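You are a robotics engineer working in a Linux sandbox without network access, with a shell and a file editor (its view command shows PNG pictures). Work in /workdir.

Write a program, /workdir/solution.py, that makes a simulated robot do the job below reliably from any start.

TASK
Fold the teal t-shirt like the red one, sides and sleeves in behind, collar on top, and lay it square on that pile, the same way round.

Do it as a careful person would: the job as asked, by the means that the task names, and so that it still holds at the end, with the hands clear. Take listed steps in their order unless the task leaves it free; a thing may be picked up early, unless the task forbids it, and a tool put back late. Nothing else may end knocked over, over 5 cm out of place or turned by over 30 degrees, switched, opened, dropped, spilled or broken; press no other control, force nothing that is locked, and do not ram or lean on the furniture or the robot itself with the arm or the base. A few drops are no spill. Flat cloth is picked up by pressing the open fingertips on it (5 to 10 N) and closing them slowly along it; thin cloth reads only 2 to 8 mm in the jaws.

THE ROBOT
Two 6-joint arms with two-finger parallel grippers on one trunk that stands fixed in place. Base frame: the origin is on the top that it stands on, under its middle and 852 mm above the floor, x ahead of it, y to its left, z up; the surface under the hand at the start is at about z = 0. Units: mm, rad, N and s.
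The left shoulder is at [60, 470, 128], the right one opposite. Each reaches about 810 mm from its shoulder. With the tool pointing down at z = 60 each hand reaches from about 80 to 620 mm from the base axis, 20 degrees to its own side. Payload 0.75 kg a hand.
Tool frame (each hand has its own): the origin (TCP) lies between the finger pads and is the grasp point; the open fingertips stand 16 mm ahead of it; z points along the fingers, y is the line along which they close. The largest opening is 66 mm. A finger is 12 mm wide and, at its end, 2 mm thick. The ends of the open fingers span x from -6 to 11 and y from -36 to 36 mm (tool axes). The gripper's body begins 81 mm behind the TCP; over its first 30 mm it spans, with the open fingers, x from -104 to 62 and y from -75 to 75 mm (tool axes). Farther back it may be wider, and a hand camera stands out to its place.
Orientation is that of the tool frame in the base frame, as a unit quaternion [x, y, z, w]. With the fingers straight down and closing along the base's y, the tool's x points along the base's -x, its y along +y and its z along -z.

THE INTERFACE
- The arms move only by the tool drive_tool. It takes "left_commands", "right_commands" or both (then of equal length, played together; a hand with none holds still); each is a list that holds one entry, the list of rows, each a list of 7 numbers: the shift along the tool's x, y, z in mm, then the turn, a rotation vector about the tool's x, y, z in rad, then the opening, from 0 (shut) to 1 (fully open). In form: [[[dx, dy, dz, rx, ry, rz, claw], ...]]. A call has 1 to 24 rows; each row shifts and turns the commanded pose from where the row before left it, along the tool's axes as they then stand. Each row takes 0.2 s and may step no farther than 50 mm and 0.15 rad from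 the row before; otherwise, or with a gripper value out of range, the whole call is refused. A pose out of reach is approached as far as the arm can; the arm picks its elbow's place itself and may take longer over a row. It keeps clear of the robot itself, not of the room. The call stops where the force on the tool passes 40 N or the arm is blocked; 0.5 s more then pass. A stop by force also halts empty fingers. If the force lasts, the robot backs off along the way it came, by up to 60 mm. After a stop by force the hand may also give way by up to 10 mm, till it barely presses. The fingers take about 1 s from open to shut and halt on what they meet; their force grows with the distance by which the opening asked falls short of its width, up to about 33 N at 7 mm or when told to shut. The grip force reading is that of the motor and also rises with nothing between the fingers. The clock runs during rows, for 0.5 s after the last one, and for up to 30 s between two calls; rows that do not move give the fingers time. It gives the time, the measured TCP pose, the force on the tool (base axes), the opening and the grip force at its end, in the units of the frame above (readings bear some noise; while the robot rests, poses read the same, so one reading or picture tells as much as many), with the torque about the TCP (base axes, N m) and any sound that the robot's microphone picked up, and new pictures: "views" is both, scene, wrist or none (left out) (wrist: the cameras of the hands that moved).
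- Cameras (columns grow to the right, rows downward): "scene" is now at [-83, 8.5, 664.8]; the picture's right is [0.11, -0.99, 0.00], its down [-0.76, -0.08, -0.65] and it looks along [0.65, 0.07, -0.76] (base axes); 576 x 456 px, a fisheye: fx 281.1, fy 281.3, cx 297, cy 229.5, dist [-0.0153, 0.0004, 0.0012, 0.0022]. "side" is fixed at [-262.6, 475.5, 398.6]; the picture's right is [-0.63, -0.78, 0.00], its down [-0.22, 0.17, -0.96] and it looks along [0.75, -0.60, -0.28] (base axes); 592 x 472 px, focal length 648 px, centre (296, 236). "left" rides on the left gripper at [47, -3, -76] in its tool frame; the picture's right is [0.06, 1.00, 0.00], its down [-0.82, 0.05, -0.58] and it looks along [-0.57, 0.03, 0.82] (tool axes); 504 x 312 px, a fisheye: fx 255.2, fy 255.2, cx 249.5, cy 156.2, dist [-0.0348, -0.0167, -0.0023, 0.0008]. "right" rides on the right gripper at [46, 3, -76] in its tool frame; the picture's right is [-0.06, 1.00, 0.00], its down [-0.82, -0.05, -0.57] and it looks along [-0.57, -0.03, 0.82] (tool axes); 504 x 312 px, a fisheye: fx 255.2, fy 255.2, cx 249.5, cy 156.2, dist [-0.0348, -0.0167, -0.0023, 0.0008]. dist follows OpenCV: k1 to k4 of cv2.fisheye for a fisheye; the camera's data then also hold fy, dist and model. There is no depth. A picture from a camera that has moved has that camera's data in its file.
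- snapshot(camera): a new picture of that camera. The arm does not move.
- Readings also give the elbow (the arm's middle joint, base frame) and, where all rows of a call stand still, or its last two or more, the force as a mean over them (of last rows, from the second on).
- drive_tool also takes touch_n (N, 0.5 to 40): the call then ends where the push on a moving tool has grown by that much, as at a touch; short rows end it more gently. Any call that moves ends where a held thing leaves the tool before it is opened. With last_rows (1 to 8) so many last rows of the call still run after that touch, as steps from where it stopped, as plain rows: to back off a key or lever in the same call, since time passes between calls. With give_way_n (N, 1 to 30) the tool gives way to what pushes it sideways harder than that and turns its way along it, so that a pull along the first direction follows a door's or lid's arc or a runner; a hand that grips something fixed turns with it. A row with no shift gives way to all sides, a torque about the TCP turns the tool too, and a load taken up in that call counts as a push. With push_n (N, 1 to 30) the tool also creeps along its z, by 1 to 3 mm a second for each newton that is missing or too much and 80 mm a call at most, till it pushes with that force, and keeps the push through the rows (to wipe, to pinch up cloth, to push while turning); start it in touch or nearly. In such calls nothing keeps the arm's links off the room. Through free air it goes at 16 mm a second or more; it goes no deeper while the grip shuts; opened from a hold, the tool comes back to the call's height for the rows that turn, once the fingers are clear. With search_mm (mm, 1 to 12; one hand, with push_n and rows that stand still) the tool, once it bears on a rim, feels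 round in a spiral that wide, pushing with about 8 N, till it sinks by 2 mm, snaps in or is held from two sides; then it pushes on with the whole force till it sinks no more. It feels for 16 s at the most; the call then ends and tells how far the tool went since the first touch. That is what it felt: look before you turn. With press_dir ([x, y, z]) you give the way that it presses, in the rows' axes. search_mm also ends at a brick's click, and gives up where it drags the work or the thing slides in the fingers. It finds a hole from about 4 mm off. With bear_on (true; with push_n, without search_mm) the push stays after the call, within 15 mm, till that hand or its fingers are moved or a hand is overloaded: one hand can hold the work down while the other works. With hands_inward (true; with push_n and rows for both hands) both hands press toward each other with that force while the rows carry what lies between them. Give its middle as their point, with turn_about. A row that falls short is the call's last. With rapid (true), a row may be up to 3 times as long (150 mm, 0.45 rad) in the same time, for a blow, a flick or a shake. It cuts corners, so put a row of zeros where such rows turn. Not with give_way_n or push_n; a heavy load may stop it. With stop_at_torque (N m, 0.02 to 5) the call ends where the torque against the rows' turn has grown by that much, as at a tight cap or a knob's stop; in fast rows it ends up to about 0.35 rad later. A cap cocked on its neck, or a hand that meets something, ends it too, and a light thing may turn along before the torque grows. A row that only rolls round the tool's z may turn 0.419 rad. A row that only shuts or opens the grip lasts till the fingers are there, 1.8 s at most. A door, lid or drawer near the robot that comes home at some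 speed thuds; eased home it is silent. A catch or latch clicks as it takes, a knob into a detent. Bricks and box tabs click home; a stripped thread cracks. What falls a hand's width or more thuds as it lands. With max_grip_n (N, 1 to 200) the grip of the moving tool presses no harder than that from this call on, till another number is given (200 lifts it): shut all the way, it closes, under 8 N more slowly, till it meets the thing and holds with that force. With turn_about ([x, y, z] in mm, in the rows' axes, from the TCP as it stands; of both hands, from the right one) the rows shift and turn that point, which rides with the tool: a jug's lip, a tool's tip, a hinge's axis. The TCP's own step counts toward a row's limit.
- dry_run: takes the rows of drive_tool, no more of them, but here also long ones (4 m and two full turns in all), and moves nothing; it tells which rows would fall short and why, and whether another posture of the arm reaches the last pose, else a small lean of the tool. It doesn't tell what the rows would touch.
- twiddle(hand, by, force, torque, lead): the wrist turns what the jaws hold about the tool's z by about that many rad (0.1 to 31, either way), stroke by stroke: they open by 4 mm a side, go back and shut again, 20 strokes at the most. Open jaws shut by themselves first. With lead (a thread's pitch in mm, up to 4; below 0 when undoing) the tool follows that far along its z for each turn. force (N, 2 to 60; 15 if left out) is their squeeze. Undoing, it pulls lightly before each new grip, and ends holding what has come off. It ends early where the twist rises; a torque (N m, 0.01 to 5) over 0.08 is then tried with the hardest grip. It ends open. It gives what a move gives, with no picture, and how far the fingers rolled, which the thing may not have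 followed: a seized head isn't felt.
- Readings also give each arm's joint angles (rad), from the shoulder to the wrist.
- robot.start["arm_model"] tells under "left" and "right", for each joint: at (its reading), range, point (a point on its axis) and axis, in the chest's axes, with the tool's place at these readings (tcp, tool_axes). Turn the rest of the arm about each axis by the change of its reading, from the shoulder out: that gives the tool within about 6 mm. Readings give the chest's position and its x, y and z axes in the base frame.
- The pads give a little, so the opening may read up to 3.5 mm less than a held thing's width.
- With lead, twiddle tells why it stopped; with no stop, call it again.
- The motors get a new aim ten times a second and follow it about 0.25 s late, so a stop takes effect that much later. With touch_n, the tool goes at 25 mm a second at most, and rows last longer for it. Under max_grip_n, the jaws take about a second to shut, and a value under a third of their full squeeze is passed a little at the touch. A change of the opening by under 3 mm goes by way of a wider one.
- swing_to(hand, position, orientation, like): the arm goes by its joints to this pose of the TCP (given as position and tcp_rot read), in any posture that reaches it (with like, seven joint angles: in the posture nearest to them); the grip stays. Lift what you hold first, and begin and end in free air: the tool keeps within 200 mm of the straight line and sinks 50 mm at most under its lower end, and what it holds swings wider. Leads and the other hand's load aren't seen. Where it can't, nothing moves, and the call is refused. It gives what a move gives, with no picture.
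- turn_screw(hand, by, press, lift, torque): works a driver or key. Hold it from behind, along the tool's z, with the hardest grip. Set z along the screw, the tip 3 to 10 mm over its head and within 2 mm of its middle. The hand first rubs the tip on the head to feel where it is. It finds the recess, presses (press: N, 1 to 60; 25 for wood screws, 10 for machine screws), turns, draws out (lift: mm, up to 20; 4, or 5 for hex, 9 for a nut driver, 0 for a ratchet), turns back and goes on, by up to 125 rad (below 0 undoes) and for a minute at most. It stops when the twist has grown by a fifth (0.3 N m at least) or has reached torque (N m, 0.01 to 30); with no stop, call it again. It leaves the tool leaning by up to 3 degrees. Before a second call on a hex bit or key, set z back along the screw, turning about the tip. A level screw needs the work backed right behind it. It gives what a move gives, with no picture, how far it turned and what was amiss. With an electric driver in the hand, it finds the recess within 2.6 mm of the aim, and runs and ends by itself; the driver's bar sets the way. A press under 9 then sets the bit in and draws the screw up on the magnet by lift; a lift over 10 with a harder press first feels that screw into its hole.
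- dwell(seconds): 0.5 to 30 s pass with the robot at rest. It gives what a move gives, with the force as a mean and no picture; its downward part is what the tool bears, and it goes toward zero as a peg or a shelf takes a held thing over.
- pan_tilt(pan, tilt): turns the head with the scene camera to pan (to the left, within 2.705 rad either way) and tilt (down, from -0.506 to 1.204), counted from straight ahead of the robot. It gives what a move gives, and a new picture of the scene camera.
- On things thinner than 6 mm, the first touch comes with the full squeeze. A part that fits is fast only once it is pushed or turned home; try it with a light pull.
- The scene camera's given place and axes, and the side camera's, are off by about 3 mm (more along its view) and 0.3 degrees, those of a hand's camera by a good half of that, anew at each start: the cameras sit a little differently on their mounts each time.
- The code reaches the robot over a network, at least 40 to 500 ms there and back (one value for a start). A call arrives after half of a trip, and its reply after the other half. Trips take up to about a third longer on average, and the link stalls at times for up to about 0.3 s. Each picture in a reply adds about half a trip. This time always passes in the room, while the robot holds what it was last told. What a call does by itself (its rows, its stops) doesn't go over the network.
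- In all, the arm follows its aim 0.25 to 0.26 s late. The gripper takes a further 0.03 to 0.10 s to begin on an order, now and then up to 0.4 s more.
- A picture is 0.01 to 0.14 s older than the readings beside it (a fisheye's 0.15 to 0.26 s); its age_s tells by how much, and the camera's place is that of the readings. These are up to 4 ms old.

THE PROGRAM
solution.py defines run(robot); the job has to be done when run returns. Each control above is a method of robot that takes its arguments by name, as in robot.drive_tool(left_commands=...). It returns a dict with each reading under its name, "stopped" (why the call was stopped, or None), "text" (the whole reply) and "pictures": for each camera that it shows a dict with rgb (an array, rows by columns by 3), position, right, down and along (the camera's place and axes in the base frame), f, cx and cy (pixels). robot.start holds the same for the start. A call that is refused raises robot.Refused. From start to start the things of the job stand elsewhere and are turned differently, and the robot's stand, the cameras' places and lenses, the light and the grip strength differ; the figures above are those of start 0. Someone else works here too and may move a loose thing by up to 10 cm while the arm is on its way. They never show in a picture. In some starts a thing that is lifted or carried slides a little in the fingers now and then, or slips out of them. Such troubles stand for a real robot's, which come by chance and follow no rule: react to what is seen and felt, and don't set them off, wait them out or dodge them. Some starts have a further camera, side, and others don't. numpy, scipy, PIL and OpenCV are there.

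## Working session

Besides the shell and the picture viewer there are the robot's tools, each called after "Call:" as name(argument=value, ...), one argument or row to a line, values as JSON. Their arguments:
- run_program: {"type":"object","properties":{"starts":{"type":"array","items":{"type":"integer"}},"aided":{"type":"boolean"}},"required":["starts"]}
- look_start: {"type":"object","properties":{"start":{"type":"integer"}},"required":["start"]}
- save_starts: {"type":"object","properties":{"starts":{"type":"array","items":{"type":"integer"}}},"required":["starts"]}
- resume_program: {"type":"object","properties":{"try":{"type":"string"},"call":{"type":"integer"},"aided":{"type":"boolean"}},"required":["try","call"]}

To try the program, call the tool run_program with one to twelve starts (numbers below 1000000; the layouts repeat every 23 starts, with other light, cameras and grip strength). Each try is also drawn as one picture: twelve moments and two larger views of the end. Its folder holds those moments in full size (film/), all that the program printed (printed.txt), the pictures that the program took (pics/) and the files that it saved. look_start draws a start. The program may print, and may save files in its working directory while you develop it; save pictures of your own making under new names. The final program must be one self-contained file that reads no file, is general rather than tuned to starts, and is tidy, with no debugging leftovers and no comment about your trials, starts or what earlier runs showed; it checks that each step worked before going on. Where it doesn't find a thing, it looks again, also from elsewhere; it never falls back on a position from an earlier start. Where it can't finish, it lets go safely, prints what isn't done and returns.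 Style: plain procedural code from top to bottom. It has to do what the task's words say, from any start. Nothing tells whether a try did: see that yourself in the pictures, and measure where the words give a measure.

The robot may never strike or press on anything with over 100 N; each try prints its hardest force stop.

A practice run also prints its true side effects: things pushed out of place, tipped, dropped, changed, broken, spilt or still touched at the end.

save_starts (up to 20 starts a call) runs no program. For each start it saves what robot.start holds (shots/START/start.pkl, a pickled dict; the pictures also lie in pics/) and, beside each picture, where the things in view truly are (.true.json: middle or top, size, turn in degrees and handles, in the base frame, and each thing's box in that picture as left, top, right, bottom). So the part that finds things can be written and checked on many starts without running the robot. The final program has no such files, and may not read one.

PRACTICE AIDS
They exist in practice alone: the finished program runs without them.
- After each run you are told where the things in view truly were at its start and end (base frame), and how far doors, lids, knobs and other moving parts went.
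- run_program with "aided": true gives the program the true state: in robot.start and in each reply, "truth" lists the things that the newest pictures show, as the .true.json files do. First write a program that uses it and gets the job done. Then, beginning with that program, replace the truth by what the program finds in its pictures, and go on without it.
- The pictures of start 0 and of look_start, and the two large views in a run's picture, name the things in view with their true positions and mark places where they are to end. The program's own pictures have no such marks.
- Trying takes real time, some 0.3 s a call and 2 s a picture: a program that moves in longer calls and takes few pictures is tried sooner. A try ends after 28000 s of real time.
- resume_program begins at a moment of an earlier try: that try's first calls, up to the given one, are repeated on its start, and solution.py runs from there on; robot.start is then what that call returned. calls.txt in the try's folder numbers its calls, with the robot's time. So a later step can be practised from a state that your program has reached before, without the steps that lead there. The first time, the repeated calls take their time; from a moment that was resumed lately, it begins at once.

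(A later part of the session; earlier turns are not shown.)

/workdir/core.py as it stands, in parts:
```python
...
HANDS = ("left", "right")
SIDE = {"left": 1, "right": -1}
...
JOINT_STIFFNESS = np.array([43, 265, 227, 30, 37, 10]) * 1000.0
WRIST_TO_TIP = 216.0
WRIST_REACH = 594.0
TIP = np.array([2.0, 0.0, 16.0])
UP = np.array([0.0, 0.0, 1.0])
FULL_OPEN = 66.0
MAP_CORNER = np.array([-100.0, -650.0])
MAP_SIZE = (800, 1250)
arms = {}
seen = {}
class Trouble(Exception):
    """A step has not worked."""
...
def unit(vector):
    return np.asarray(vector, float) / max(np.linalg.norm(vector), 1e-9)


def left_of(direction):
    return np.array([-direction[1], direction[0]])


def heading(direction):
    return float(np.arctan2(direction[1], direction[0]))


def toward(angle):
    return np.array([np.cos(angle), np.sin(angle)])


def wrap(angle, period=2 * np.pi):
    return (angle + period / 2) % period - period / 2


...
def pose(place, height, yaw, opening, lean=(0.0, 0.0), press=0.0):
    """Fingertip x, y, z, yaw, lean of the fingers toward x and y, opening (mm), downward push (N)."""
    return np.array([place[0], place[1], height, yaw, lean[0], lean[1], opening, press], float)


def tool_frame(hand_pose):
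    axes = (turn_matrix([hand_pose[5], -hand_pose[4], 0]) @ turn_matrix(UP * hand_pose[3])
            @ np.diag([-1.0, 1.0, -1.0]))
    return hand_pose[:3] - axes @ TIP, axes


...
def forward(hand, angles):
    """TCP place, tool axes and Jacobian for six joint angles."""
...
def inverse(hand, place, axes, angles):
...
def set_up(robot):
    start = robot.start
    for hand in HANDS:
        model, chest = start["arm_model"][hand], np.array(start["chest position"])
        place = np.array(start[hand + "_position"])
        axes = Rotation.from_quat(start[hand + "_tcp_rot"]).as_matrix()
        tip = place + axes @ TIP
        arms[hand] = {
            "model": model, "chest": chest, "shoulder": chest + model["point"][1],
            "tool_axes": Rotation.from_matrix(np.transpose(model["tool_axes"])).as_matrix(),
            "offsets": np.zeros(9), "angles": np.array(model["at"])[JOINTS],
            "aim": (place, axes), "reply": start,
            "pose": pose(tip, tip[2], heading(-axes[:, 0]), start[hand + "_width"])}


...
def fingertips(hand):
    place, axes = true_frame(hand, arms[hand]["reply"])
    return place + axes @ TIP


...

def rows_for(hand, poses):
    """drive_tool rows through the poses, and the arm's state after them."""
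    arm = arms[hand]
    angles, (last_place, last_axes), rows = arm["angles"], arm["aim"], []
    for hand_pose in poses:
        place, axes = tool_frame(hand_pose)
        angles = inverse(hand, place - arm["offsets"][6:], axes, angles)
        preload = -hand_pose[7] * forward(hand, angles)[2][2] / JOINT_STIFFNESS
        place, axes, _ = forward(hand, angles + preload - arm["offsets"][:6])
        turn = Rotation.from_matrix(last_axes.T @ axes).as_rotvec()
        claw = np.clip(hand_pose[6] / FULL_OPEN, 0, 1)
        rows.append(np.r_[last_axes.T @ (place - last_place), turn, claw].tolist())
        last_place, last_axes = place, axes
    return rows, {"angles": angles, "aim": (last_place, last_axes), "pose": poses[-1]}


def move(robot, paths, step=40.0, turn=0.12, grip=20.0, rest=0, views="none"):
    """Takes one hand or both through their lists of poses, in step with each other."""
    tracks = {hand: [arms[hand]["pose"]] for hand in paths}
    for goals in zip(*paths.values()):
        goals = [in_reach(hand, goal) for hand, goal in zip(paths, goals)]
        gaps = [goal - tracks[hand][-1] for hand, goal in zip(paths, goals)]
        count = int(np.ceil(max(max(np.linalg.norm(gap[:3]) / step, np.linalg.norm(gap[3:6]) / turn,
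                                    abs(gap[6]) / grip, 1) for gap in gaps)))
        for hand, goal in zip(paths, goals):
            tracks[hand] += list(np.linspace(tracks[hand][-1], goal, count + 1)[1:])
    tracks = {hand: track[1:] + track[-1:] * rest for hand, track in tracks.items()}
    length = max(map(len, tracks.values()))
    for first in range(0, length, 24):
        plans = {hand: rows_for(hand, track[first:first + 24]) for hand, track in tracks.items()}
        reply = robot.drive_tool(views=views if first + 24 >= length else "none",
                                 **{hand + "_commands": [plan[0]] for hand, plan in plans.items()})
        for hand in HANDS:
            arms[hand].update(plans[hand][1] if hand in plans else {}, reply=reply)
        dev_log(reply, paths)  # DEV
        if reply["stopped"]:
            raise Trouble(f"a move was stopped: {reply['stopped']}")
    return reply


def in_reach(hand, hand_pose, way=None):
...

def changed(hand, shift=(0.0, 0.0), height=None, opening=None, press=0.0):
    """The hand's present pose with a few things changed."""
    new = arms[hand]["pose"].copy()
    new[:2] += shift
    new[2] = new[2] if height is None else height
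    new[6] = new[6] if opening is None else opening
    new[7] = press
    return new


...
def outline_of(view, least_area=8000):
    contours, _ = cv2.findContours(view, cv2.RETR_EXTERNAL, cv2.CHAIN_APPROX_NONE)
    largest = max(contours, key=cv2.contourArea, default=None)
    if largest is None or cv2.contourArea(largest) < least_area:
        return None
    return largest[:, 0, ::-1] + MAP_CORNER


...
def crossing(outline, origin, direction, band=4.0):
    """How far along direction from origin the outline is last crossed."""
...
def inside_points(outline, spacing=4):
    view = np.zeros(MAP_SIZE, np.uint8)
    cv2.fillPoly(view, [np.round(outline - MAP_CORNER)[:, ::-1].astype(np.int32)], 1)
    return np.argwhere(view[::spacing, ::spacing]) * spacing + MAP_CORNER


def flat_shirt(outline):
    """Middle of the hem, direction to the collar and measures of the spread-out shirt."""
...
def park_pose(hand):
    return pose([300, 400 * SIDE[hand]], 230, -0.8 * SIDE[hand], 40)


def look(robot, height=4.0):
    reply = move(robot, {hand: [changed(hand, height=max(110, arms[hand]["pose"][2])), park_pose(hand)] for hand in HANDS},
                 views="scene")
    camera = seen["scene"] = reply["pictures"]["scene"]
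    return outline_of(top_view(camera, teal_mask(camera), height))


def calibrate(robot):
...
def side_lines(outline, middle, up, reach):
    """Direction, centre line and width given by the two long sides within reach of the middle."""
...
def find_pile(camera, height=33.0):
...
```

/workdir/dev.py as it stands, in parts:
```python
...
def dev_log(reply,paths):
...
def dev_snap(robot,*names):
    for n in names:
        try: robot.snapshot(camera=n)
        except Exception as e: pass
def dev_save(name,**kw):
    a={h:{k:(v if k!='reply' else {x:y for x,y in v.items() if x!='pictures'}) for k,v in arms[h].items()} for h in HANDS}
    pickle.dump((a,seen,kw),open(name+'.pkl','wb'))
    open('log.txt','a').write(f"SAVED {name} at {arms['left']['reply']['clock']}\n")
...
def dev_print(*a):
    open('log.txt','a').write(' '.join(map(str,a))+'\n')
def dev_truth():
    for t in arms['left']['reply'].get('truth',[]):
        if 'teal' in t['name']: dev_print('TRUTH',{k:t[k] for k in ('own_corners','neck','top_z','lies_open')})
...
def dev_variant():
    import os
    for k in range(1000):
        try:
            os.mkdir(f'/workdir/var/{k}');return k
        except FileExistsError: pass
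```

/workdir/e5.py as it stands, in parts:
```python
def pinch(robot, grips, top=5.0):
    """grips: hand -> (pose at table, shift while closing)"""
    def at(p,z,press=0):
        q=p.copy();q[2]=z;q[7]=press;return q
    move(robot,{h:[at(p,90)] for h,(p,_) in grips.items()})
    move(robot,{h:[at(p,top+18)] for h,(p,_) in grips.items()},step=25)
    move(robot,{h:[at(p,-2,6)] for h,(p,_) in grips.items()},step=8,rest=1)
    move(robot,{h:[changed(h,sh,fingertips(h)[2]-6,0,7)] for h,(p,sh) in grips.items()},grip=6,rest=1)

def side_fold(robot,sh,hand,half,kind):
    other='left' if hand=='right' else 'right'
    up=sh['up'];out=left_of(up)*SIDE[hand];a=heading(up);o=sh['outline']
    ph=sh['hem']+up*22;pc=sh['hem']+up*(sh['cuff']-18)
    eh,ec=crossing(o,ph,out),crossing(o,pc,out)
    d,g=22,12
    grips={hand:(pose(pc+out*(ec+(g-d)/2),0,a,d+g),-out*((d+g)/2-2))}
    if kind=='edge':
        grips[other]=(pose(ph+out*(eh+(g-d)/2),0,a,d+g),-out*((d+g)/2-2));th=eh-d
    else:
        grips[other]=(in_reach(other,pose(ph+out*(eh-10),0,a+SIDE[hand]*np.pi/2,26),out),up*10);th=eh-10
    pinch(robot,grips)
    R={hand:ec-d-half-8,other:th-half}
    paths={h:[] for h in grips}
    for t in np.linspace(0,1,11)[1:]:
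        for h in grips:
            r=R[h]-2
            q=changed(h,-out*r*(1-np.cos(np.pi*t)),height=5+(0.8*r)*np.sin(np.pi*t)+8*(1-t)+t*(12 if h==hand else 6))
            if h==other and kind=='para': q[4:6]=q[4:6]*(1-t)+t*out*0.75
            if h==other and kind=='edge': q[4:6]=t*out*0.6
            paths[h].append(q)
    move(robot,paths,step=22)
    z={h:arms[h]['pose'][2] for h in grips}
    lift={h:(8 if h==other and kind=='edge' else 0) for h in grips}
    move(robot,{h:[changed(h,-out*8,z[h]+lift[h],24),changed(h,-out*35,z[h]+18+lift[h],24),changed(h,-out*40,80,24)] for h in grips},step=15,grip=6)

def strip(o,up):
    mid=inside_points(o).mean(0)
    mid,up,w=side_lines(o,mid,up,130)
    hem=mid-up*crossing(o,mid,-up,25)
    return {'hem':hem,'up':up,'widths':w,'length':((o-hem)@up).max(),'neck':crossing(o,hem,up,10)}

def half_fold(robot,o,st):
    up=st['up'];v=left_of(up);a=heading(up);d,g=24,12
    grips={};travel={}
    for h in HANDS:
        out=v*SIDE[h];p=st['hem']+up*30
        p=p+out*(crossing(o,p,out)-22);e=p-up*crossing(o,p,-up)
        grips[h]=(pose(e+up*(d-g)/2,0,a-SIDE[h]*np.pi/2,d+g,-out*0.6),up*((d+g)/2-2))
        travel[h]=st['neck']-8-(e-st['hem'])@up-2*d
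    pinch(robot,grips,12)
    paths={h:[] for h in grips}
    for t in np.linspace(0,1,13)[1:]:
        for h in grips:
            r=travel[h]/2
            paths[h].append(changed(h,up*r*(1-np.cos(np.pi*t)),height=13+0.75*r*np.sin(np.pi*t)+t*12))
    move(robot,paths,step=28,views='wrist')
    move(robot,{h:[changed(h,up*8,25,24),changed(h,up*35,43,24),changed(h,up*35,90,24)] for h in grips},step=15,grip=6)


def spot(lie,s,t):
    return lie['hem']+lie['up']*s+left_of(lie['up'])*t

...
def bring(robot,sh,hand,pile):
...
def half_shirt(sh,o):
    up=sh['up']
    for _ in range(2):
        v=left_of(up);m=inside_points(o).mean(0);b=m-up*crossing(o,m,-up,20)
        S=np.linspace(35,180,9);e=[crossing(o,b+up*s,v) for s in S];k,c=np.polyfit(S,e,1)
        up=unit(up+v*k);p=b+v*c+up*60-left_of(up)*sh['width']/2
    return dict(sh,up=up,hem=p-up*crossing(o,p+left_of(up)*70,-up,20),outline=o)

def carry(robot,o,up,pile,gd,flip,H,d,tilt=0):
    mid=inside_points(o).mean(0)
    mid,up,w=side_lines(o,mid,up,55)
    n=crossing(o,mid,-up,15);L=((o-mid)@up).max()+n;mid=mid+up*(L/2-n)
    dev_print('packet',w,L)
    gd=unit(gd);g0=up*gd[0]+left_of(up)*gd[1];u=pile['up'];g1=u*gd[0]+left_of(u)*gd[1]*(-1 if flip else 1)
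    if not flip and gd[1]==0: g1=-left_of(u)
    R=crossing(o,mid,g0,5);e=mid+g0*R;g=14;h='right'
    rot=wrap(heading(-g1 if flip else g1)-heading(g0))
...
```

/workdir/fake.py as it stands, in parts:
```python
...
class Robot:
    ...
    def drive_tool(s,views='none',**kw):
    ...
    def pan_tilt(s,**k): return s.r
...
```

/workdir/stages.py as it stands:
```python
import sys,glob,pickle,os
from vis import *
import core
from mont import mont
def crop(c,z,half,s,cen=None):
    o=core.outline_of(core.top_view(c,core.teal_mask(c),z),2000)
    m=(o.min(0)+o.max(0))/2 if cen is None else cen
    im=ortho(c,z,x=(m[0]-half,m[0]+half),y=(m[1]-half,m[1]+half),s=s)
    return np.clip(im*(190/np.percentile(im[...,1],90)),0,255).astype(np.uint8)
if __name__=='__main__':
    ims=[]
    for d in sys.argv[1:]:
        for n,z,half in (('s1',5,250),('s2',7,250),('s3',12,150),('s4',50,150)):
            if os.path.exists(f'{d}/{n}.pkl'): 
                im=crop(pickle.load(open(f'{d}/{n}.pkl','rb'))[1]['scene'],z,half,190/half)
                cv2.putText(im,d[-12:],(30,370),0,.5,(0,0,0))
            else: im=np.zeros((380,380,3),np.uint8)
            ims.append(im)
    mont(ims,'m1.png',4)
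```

View /workdir/m1.png

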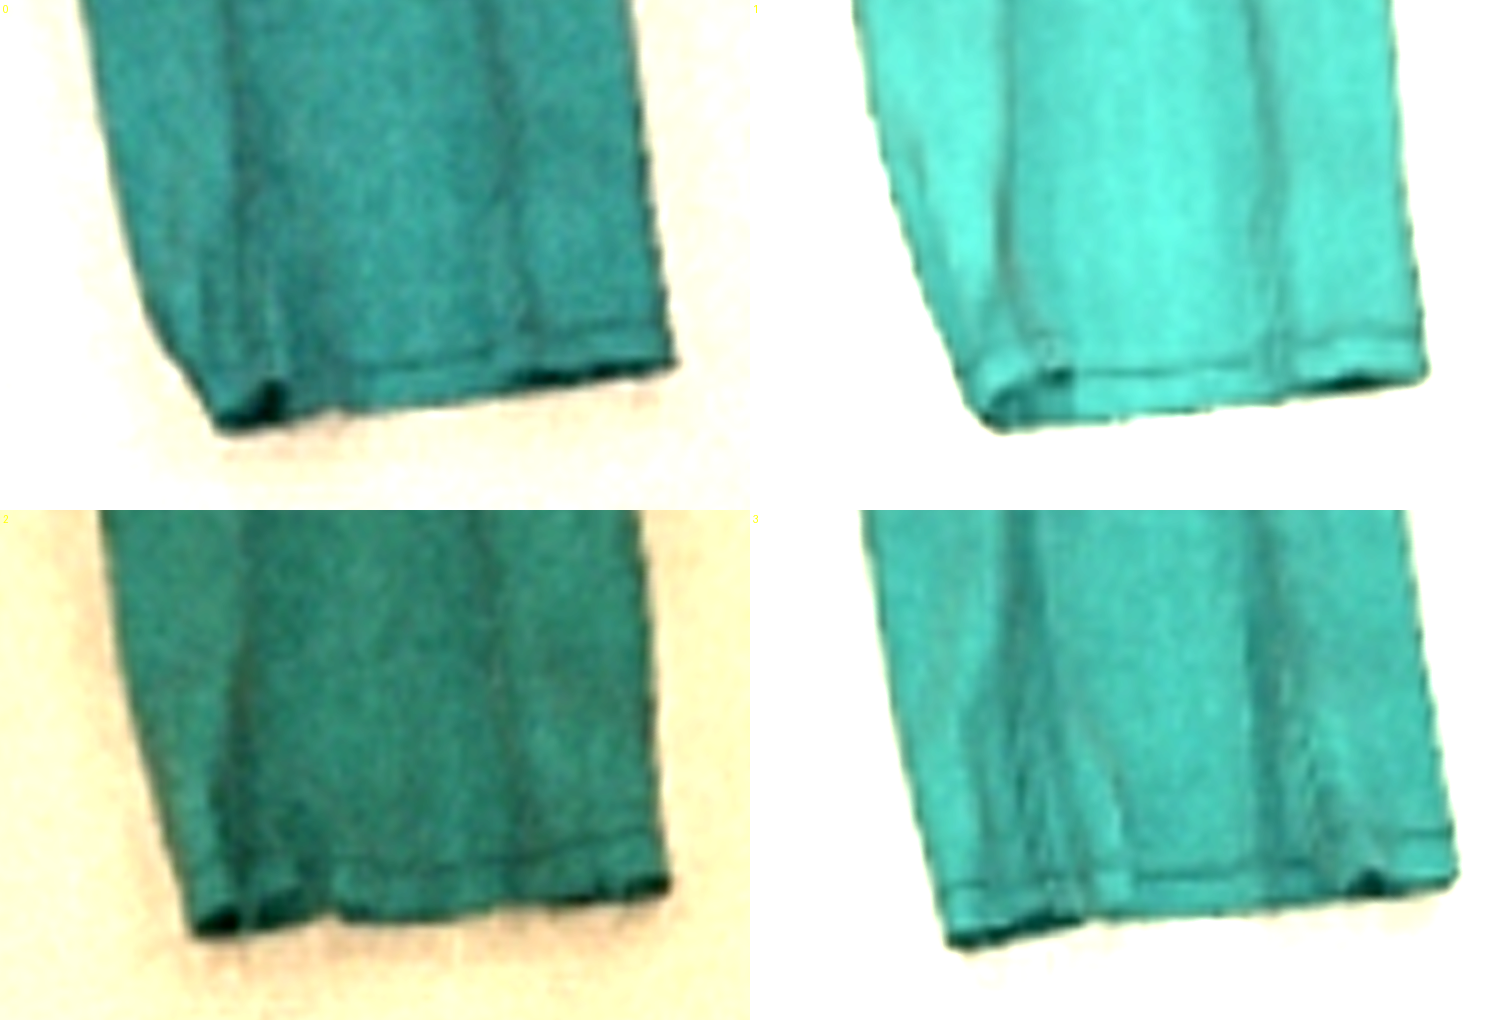

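```bash
cd /workdir && cp core.py core_v1.py && python3 - <<'E'
s=open('core.py').read()
s=s.replace("WRIST_REACH = 594.0\n","FULL_REACH = 594.0\nEASY_REACH = 572.0\n")
s=s.replace('''"aim": (place, axes), "reply": start,''','''"aim": (place, axes), "lead": 0.0, "unsure": False, "reply": start,''')
a=s.index('def rows_for');b=s.index('def changed')
s=s[:a]+'''def rows_for(hand, poses):
    """drive_tool rows through the poses, and the arm's state after them."""
    arm = arms[hand]
    angles, lead, (last_place, last_axes), rows = arm["angles"], arm["lead"], arm["aim"], []
    for hand_pose in poses:
        place, axes = tool_frame(hand_pose)
        before, angles = angles, inverse(hand, place - arm["offsets"][6:], axes, angles)
        levers = forward(hand, angles)[2][2]
        most = 0.0 if hand_pose[7] > 0 else SHOULDER_LAG * (levers[1] / 550) ** 2
        lead = np.clip(lead + np.clip(3 * (before[1] - angles[1]), -0.015, 0.015), 0.0, max(most, lead - 0.015, 0.0))
        aim = angles - arm["offsets"][:6] - hand_pose[7] * levers / JOINT_STIFFNESS
        aim[1] -= lead
        place, axes, _ = forward(hand, aim)
        turn = Rotation.from_matrix(last_axes.T @ axes).as_rotvec()
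        claw = np.clip(hand_pose[6] / FULL_OPEN, 0, 1)
        rows.append(np.r_[last_axes.T @ (place - last_place), turn, claw].tolist())
        last_place, last_axes = place, axes
    return rows, {"angles": angles, "lead": lead, "aim": (last_place, last_axes), "pose": poses[-1]}


def aim_as_read(hand):
    reply = arms[hand]["reply"]
    arms[hand]["aim"] = np.array(reply[hand + "_position"]), Rotation.from_quat(reply[hand + "_tcp_rot"]).as_matrix()
    arms[hand]["lead"] = 0.0


def tracks_for(paths, step, turn, grip):
    """The paths cut into short steps, the same number for each hand."""
    tracks = {hand: [arms[hand]["pose"]] for hand in paths}
    for goals in zip(*paths.values()):
        goals = [in_reach(hand, goal, limit=FULL_REACH) for hand, goal in zip(paths, goals)]
        gaps = [goal - tracks[hand][-1] for hand, goal in zip(paths, goals)]
        count = int(np.ceil(max(max((np.linalg.norm(gap[:3]) + abs(gap[7])) / step, np.linalg.norm(gap[3:6]) / turn,
                                    abs(gap[6]) / grip, 1) for gap in gaps)))
        for hand, goal in zip(paths, goals):
            tracks[hand] += list(np.linspace(tracks[hand][-1], goal, count + 1)[1:])
    return {hand: track[1:] for hand, track in tracks.items()}


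def move(robot, paths, step=38.0, turn=0.12, grip=20.0, rest=0, views="none", tries=3):
    """Takes one hand or both through their lists of poses, in step with each other."""
    tracks = {hand: track + track[-1:] * rest for hand, track in tracks_for(paths, step, turn, grip).items()}
    length = max(map(len, tracks.values()))
    for first in range(0, length, 24):
        plans = {hand: rows_for(hand, track[first:first + 24]) for hand, track in tracks.items()}
        reply = robot.drive_tool(views=views if first + 24 >= length else "none",
                                 **{hand + "_commands": [plan[0]] for hand, plan in plans.items()})
        for hand in HANDS:
            arms[hand].update(plans[hand][1] if hand in plans else {}, reply=reply)
        dev_log(reply, paths)  # DEV
        if reply["stopped"] or any(np.linalg.norm(fingertips(hand) - arms[hand]["pose"][:3]) > 45 for hand in paths):
            gaps = sum(np.linalg.norm(np.array(track[first:first + 24])[:, :3] - fingertips(hand), axis=1)
                       for hand, track in tracks.items())
            done = first + int(np.argmin(gaps))
            for hand in paths:
                aim_as_read(hand)
                arms[hand].update(unsure=True, pose=np.r_[fingertips(hand), tracks[hand][done][3:7], 0.0])
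            if tries == 1:
                raise Trouble(f"an arm is held up ({reply['stopped']})")
            return move(robot, {hand: track[done:] for hand, track in tracks.items()}, min(step, 20), turn, grip,
                        views=views, tries=tries - 1)
    return reply


def in_reach(hand, hand_pose, way=None, limit=EASY_REACH):
    """The pose, leant along way (else away from the shoulder) just enough for the arm to get there."""
    shoulder, new = arms[hand]["shoulder"] + arms[hand]["offsets"][6:], hand_pose.copy()
    way = unit(new[:2] - shoulder[:2]) if way is None else way
    for _ in range(100):
        if np.linalg.norm(new[:3] - WRIST_TO_TIP * tool_frame(new)[1][:, 2] - shoulder) <= limit:
            return new
        new[4:6] += 0.01 * way
    raise Trouble(f"the {hand} hand cannot reach {hand_pose[:3].round()}")


'''+s[b:]
s=s.replace("WRIST_TO_TIP = 216.0\n","SHOULDER_LAG = 0.027\nWRIST_TO_TIP = 216.0\n")
s=s.replace('''    camera = seen["scene"] = reply["pictures"]["scene"]
''','''    for hand in HANDS:
        if arms[hand]["unsure"]:
            dev_print("resync", hand, arms[hand]["aim"][0] - reply[hand + "_position"])  # DEV
            aim_as_read(hand)
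            arms[hand]["unsure"] = False
    camera = seen["scene"] = reply["pictures"]["scene"]
''')
s=s.replace('''[changed(hand, height=max(110, arms[hand]["pose"][2])), park_pose(hand)]''','''[in_reach(hand, changed(hand, height=max(110, arms[hand]["pose"][2]))), park_pose(hand)]''')
open('core.py','w').write(s)

e=open('e5.py').read()
keep=e[e.index('def strip'):e.index('def half_fold')]+e[e.index('def spot'):e.index('def carry')]
open('e6.py','w').write('''
V={}
def pinch(robot, grips, top=5.0):
    def at(p,z,press=0):
        q=p.copy();q[2]=z;q[7]=press;return q
    move(robot,{h:[in_reach(h,at(p,90))] for h,(p,_) in grips.items()})
    move(robot,{h:[at(p,top+18)] for h,(p,_) in grips.items()},step=25)
    move(robot,{h:[at(p,-2,6)] for h,(p,_) in grips.items()},step=9,rest=1)
    move(robot,{h:[changed(h,sh,fingertips(h)[2]-6,0,7)] for h,(p,sh) in grips.items()},grip=6,rest=1)

def side_fold(robot,sh,hand,half):
    other='left' if hand=='right' else 'right'
    up=sh['up'];out=left_of(up)*SIDE[hand];a=heading(up);o=sh['outline']
    ph=sh['hem']+up*22;pc=sh['hem']+up*(sh['cuff']-18)
    eh,ec=crossing(o,ph,out),crossing(o,pc,out)
    d,g=V['d'],12
    grips={hand:(pose(pc+out*(ec+(g-d)/2),0,a,d+g),-out*((d+g)/2-2)),
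           other:(pose(ph+out*(eh+(g-d)/2),0,a,d+g),-out*((d+g)/2-2))}
    pinch(robot,grips)
    R={hand:ec-d-half-8,other:eh-d-half}
    paths={h:[] for h in grips}
    for t in np.linspace(0,1,11):
        for h in grips:
            r=R[h]-2
            q=changed(h,-out*r*(1-np.cos(np.pi*t)),height=5+(0.75*r)*np.sin(np.pi*t)+8*(1-t)+t*(10 if h==hand else 6))
            if h==other: q[4:6]=t*out*V['hl']
            paths[h].append(in_reach(h,q,limit=max(EASY_REACH,FULL_REACH-100*t)))
    move(robot,{h:p[:4] for h,p in paths.items()},step=22)
    move(robot,{h:p[4:] for h,p in paths.items()},step=22)
    z={h:arms[h]['pose'][2] for h in grips}
    lift={h:(13*V['hl'] if h==other else 0) for h in grips}
    move(robot,{h:[in_reach(h,q) for q in (changed(h,-out*8,z[h]+lift[h],24),changed(h,-out*35,z[h]+8+lift[h],24),changed(h,-out*40,70,24))] for h in grips},step=15,grip=6)

'''+keep+'''
def collar_fold(robot,o,st):
    up=st['up'];v=left_of(up);a=heading(up);d,g=V['cd'],12
    grips={};travel={}
    for h in HANDS:
        out=v*SIDE[h];p=st['hem']+up*(st['neck']-35)
        p=p+out*(crossing(o,p,out)-V['ci']);e=p+up*crossing(o,p,up)
        grips[h]=(pose(e-up*(d-g)/2,0,a-SIDE[h]*np.pi/2,d+g,-out*0.5),-up*((d+g)/2-2))
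        travel[h]=2*((e-st['hem'])@up-d-(st['neck']/2-2))
    pinch(robot,grips,12)
    pull=max(0,165-st['hem'][0])
    move(robot,{h:[changed(h,height=14),in_reach(h,changed(h,up*pull,14))] for h in grips},step=15,views='wrist')
    paths={h:[] for h in grips}
    for t in np.linspace(0,1,13)[1:]:
        for h in grips:
            r=travel[h]/2
            q=changed(h,-up*r*(1-np.cos(np.pi*t)),height=14+V['ch']*r*np.sin(np.pi*t)+t*8)
            q[4:6]=grips[h][0][4:6]
            paths[h].append(in_reach(h,q))
    move(robot,paths,step=28,views='wrist')
    dev_snap(robot,'side')
    move(robot,{h:[changed(h,-up*8,20,24),changed(h,-up*38,26,24),changed(h,-up*38,80,24)] for h in grips},step=15,grip=6)

def packet(o,up):
    view=cv2.fillPoly(np.zeros(MAP_SIZE,np.uint8),[cv2.convexHull(np.round(o-MAP_CORNER)[:,::-1].astype(np.int32))],1)
    o=outline_of(view)
    mid=inside_points(o).mean(0)
    mid,up,w=side_lines(o,mid,up,55)
    n=crossing(o,mid,-up,15);L=((o-mid)@up).max()+n
    pk={'middle':mid+up*(L/2-n),'up':up,'width':w.mean(),'length':L};dev_print('packet',pk)
    return dict(pk,outline=o)

def twist(robot,pk,goal,ang):
    a0=heading(pk['up'])%(2*np.pi);c=pk['middle'];rot=ang-a0
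    if V['tw']==1:
        def P(h,t,z,f=0): return pose(c+(goal-c)*t,z,a0+rot*t,66,press=f)
        hs=['right']
    else:
        def P(h,t,z,f=0):
            ph=a0+rot*t+(0 if h=='left' else -np.pi)+V['ph']
            return in_reach(h,pose(c+(goal-c)*t+toward(ph)*V['rho'],z,ph-SIDE[h]*np.pi/2,6,-toward(ph)*0.3,f))
        hs=HANDS
    move(robot,{h:[P(h,0,100),P(h,0,40)] for h in hs})
    move(robot,{h:[P(h,0,5,V['tf'])] for h in hs},step=9,rest=1)
    z={h:fingertips(h)[2]-5 for h in hs}
    move(robot,{h:[P(h,t,z[h],V['tf']) for t in np.linspace(0,1,25)[1:]] for h in hs},step=20,turn=0.145,views='scene')
    move(robot,{h:[P(h,1,70)] for h in hs},step=20)

def carry(robot,pk,pile):
    o,mid,up=pk['outline'],pk['middle'],pk['up'];d,H=V['gd'],V['H']
    g0=-unit(up+left_of(up));u=pile['up'];g1=-unit(u+left_of(u))
    inner=mid-up*(pk['length']-pk['width'])/2
    R=crossing(o,inner,g0,5);e=inner+g0*R;g=14;h='right'
    rot=wrap(heading(g1)-heading(g0))
    a=1.0-rot/2+wrap(heading(g0)+np.pi/2-(1.0-rot/2),np.pi);b=a+rot
    pinch(robot,{h:(pose(e-g0*(d-g)/2,0,a,d+g),-g0*((d+g)/2-3))},25)
    p0=arms[h]['pose'][:2].copy();c=pile['middle']-u*(pk['length']-pk['width'])/2;end=c+g1*(R-d+5)
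    st=c-g1*(R+20)
    move(robot,{h:[in_reach(h,q) for q in (pose(p0,35,a,0),pose(st-g1*30,45,b,0),pose(st,H,b,0),pose(c-g1*R*.5,H,b,0))]},step=15,views='scene')
    move(robot,{h:[pose(c,H,b,0),pose(end-g1*30,(H+70)/2,b,0)]},step=15,views='scene')
    dev_snap(robot,'side')
    move(robot,{h:[pose(end-g1*8,70,b,0),pose(end,45,b,0)]},step=12,views='both')
    move(robot,{h:[changed(h,g1*10,47,30),changed(h,g1*35,62,30),changed(h,g1*35,120,30)]},step=15,grip=6)

def run(robot):
    k=dev_variant()%12
    V.update(d=[22,17][k%2],hl=[.6,.3,0][k%3],cd=[26,32][k//2%2],ci=[20,13][k//6],ch=.75,
             tw=[1,2,2][k//4],ph=[0,0,-np.pi/4][k//4],rho=[0,72,85][k//4],tf=[1,3][k%2],gd=[36,28][k//2%2],H=[115,85][k%2])
    dev_print('VAR',k,V);print(k)
    set_up(robot)
    robot.pan_tilt(pan=0,tilt=1.05)
    calibrate(robot)
    o=look(robot);sh=flat_shirt(o);dev_print(sh);sh['outline']=o
    pile=find_pile(seen['scene'])
    if bring(robot,sh,'right',pile):
        o=look(robot);sh=flat_shirt(o);dev_print(sh);sh['outline']=o
    dev_save('s0',sh=sh)
    side_fold(robot,sh,'right',90)
    sh=half_shirt(sh,look(robot));dev_truth()
    if bring(robot,sh,'left',pile):
        sh=half_shirt(sh,look(robot));dev_truth();dev_print(sh['hem'],sh['up'])
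    side_fold(robot,sh,'left',90)
    o=look(robot,7);dev_truth()
    st=strip(o,sh['up']);dev_print(st)
    dev_save('s1',sh=sh)
    collar_fold(robot,o,st)
    pk=packet(look(robot,10),-st['up']);dev_truth();dev_snap(robot,'side')
    dev_save('s2',sh=sh)
    ang=heading(pile['up']) if V['ph']==0 else np.pi/2-.2
    twist(robot,pk,np.array([400.,-20]) if V['tw']==1 else np.array([340.,10]),ang if V['tw']==1 or V['ph'] else 0.1)
    pk=packet(look(robot,10),toward(ang if V['tw']==1 or V['ph'] else 0.1));dev_truth();dev_snap(robot,'side')
    dev_save('s3',sh=sh)
    carry(robot,pk,find_pile(seen['scene']))
    o=look(robot,50);dev_truth();dev_snap(robot,'side')
    dev_save('s4',sh=sh)
''')
t=open('stages.py').read().replace("('s1',5,250),('s2',7,250),","('s1',7,230),('s2',12,150),")
open('stages.py','w').write(t)
E
cat core.py dev.py e6.py > solution.py; rm -rf var; mkdir var
cat > fake2.py <<'E'
"""Offline run with ideal outlines instead of pictures."""
import sys,os,numpy as np,cv2
from fake import Robot
os.makedirs('/tmp/f',exist_ok=True);os.chdir('/tmp/f');open('log.txt','w')
G={};exec(compile(open('/workdir/solution.py').read(),'/workdir/solution.py','exec'),G)
rf=G['rows_for'];G['_last']={}
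def rows_for(h,p):
    o=rf(h,p);G['_last'][h]=o[1]['angles'];return o
G['rows_for']=rows_for;G['fit_offsets']=lambda *a:(np.zeros(9),0.2)
state={}
def poly(pts,o,a):
    u=G['toward'](a);P=o+np.array(pts,float)@np.array([u,G['left_of'](u)])
    v=cv2.fillPoly(np.zeros(G['MAP_SIZE'],np.uint8),[np.round(P-G['MAP_CORNER'])[:,::-1].astype(np.int32)],1)
    state['o']=G['outline_of'](v)
def after(name,f):
    g=G[name]
    def w(*a,**k):
        r=g(*a,**k);f(*a);return r
    G[name]=w
L=[(0,150),(232,151),(220,190),(301,238),(360,127),(395,50),(378,0)];S=[(0,90),(375,90),(395,50),(378,0)];m=lambda p:[(a,-b) for a,b in p[::-1]]
PK=[(-100,90),(80,90),(100,50),(82,0)]
after('side_fold',lambda r,sh,h,*a:poly((L if h=='right' else S)+m(S),np.array([127,-38]),.11))
after('collar_fold',lambda *a:poly(PK+m(PK),np.array([250,-20]),np.pi+.11))
after('twist',lambda r,pk,g,a:poly(PK+m(PK),g,a))
lk=G['look']
def look(*a):
    o=lk(*a);return state.get('o',o)
G['look']=look
rb=Robot(int(sys.argv[1]));rb.arms=G['arms'];rb.G=G;G['run'](rb);print('time',rb.t)
E
for i in 0 2 3 4 5 6 7 8 11 16 17 20; do python3 fake2.py $i 2>&1 | tail -4 | cut -c1-200; done
```

```text
0
time 133.9
1
time 146.39999999999998
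2
time 140.30000000000004
3
time 141.79999999999998
4
LIMIT left [173.44 -26.16  55.28] [ 1.46  0.61  0.    1.28 -0.31  1.27  3.24]
LIMIT left [173.06 -25.62  18.89] [ 1.46  0.66  0.    1.32 -0.32  1.18  3.27]
time 134.3
5
LIMIT left [173.44 -26.16  55.28] [ 1.46  0.61  0.    1.28 -0.31  1.27  3.24]
LIMIT left [172.29 -24.51  16.1 ] [ 1.46  0.66  0.    1.33 -0.32  1.18  3.27]
time 134.5
6
LIMIT left [173.44 -26.16  55.28] [ 1.46  0.61  0.    1.28 -0.31  1.27  3.24]
LIMIT left [173.06 -25.62  18.89] [ 1.46  0.66  0.    1.32 -0.32  1.18  3.27]
time 137.60000000000002
7
LIMIT left [173.44 -26.16  55.28] [ 1.46  0.61  0.    1.28 -0.32  1.27  3.24]
LIMIT left [172.29 -24.51  16.1 ] [ 1.46  0.66  0.    1.33 -0.32  1.18  3.27]
time 146.60000000000002
8
time 147.7
9
time 142.0
10
time 133.4
11
time 146.1
```

```bash
cd /workdir && sed -i 's/ph-SIDE\[h\]\*np.pi\/2,6/ph-SIDE[h]*(np.pi\/2+.35),6/' e6.py && cat core.py dev.py e6.py > solution.py; rm -rf var; mkdir -p var/{0,1,2,3}; python3 fake2.py 1 | tail -3; rm -rf var; mkdir var
```

```text
4
time 134.10000000000002
```

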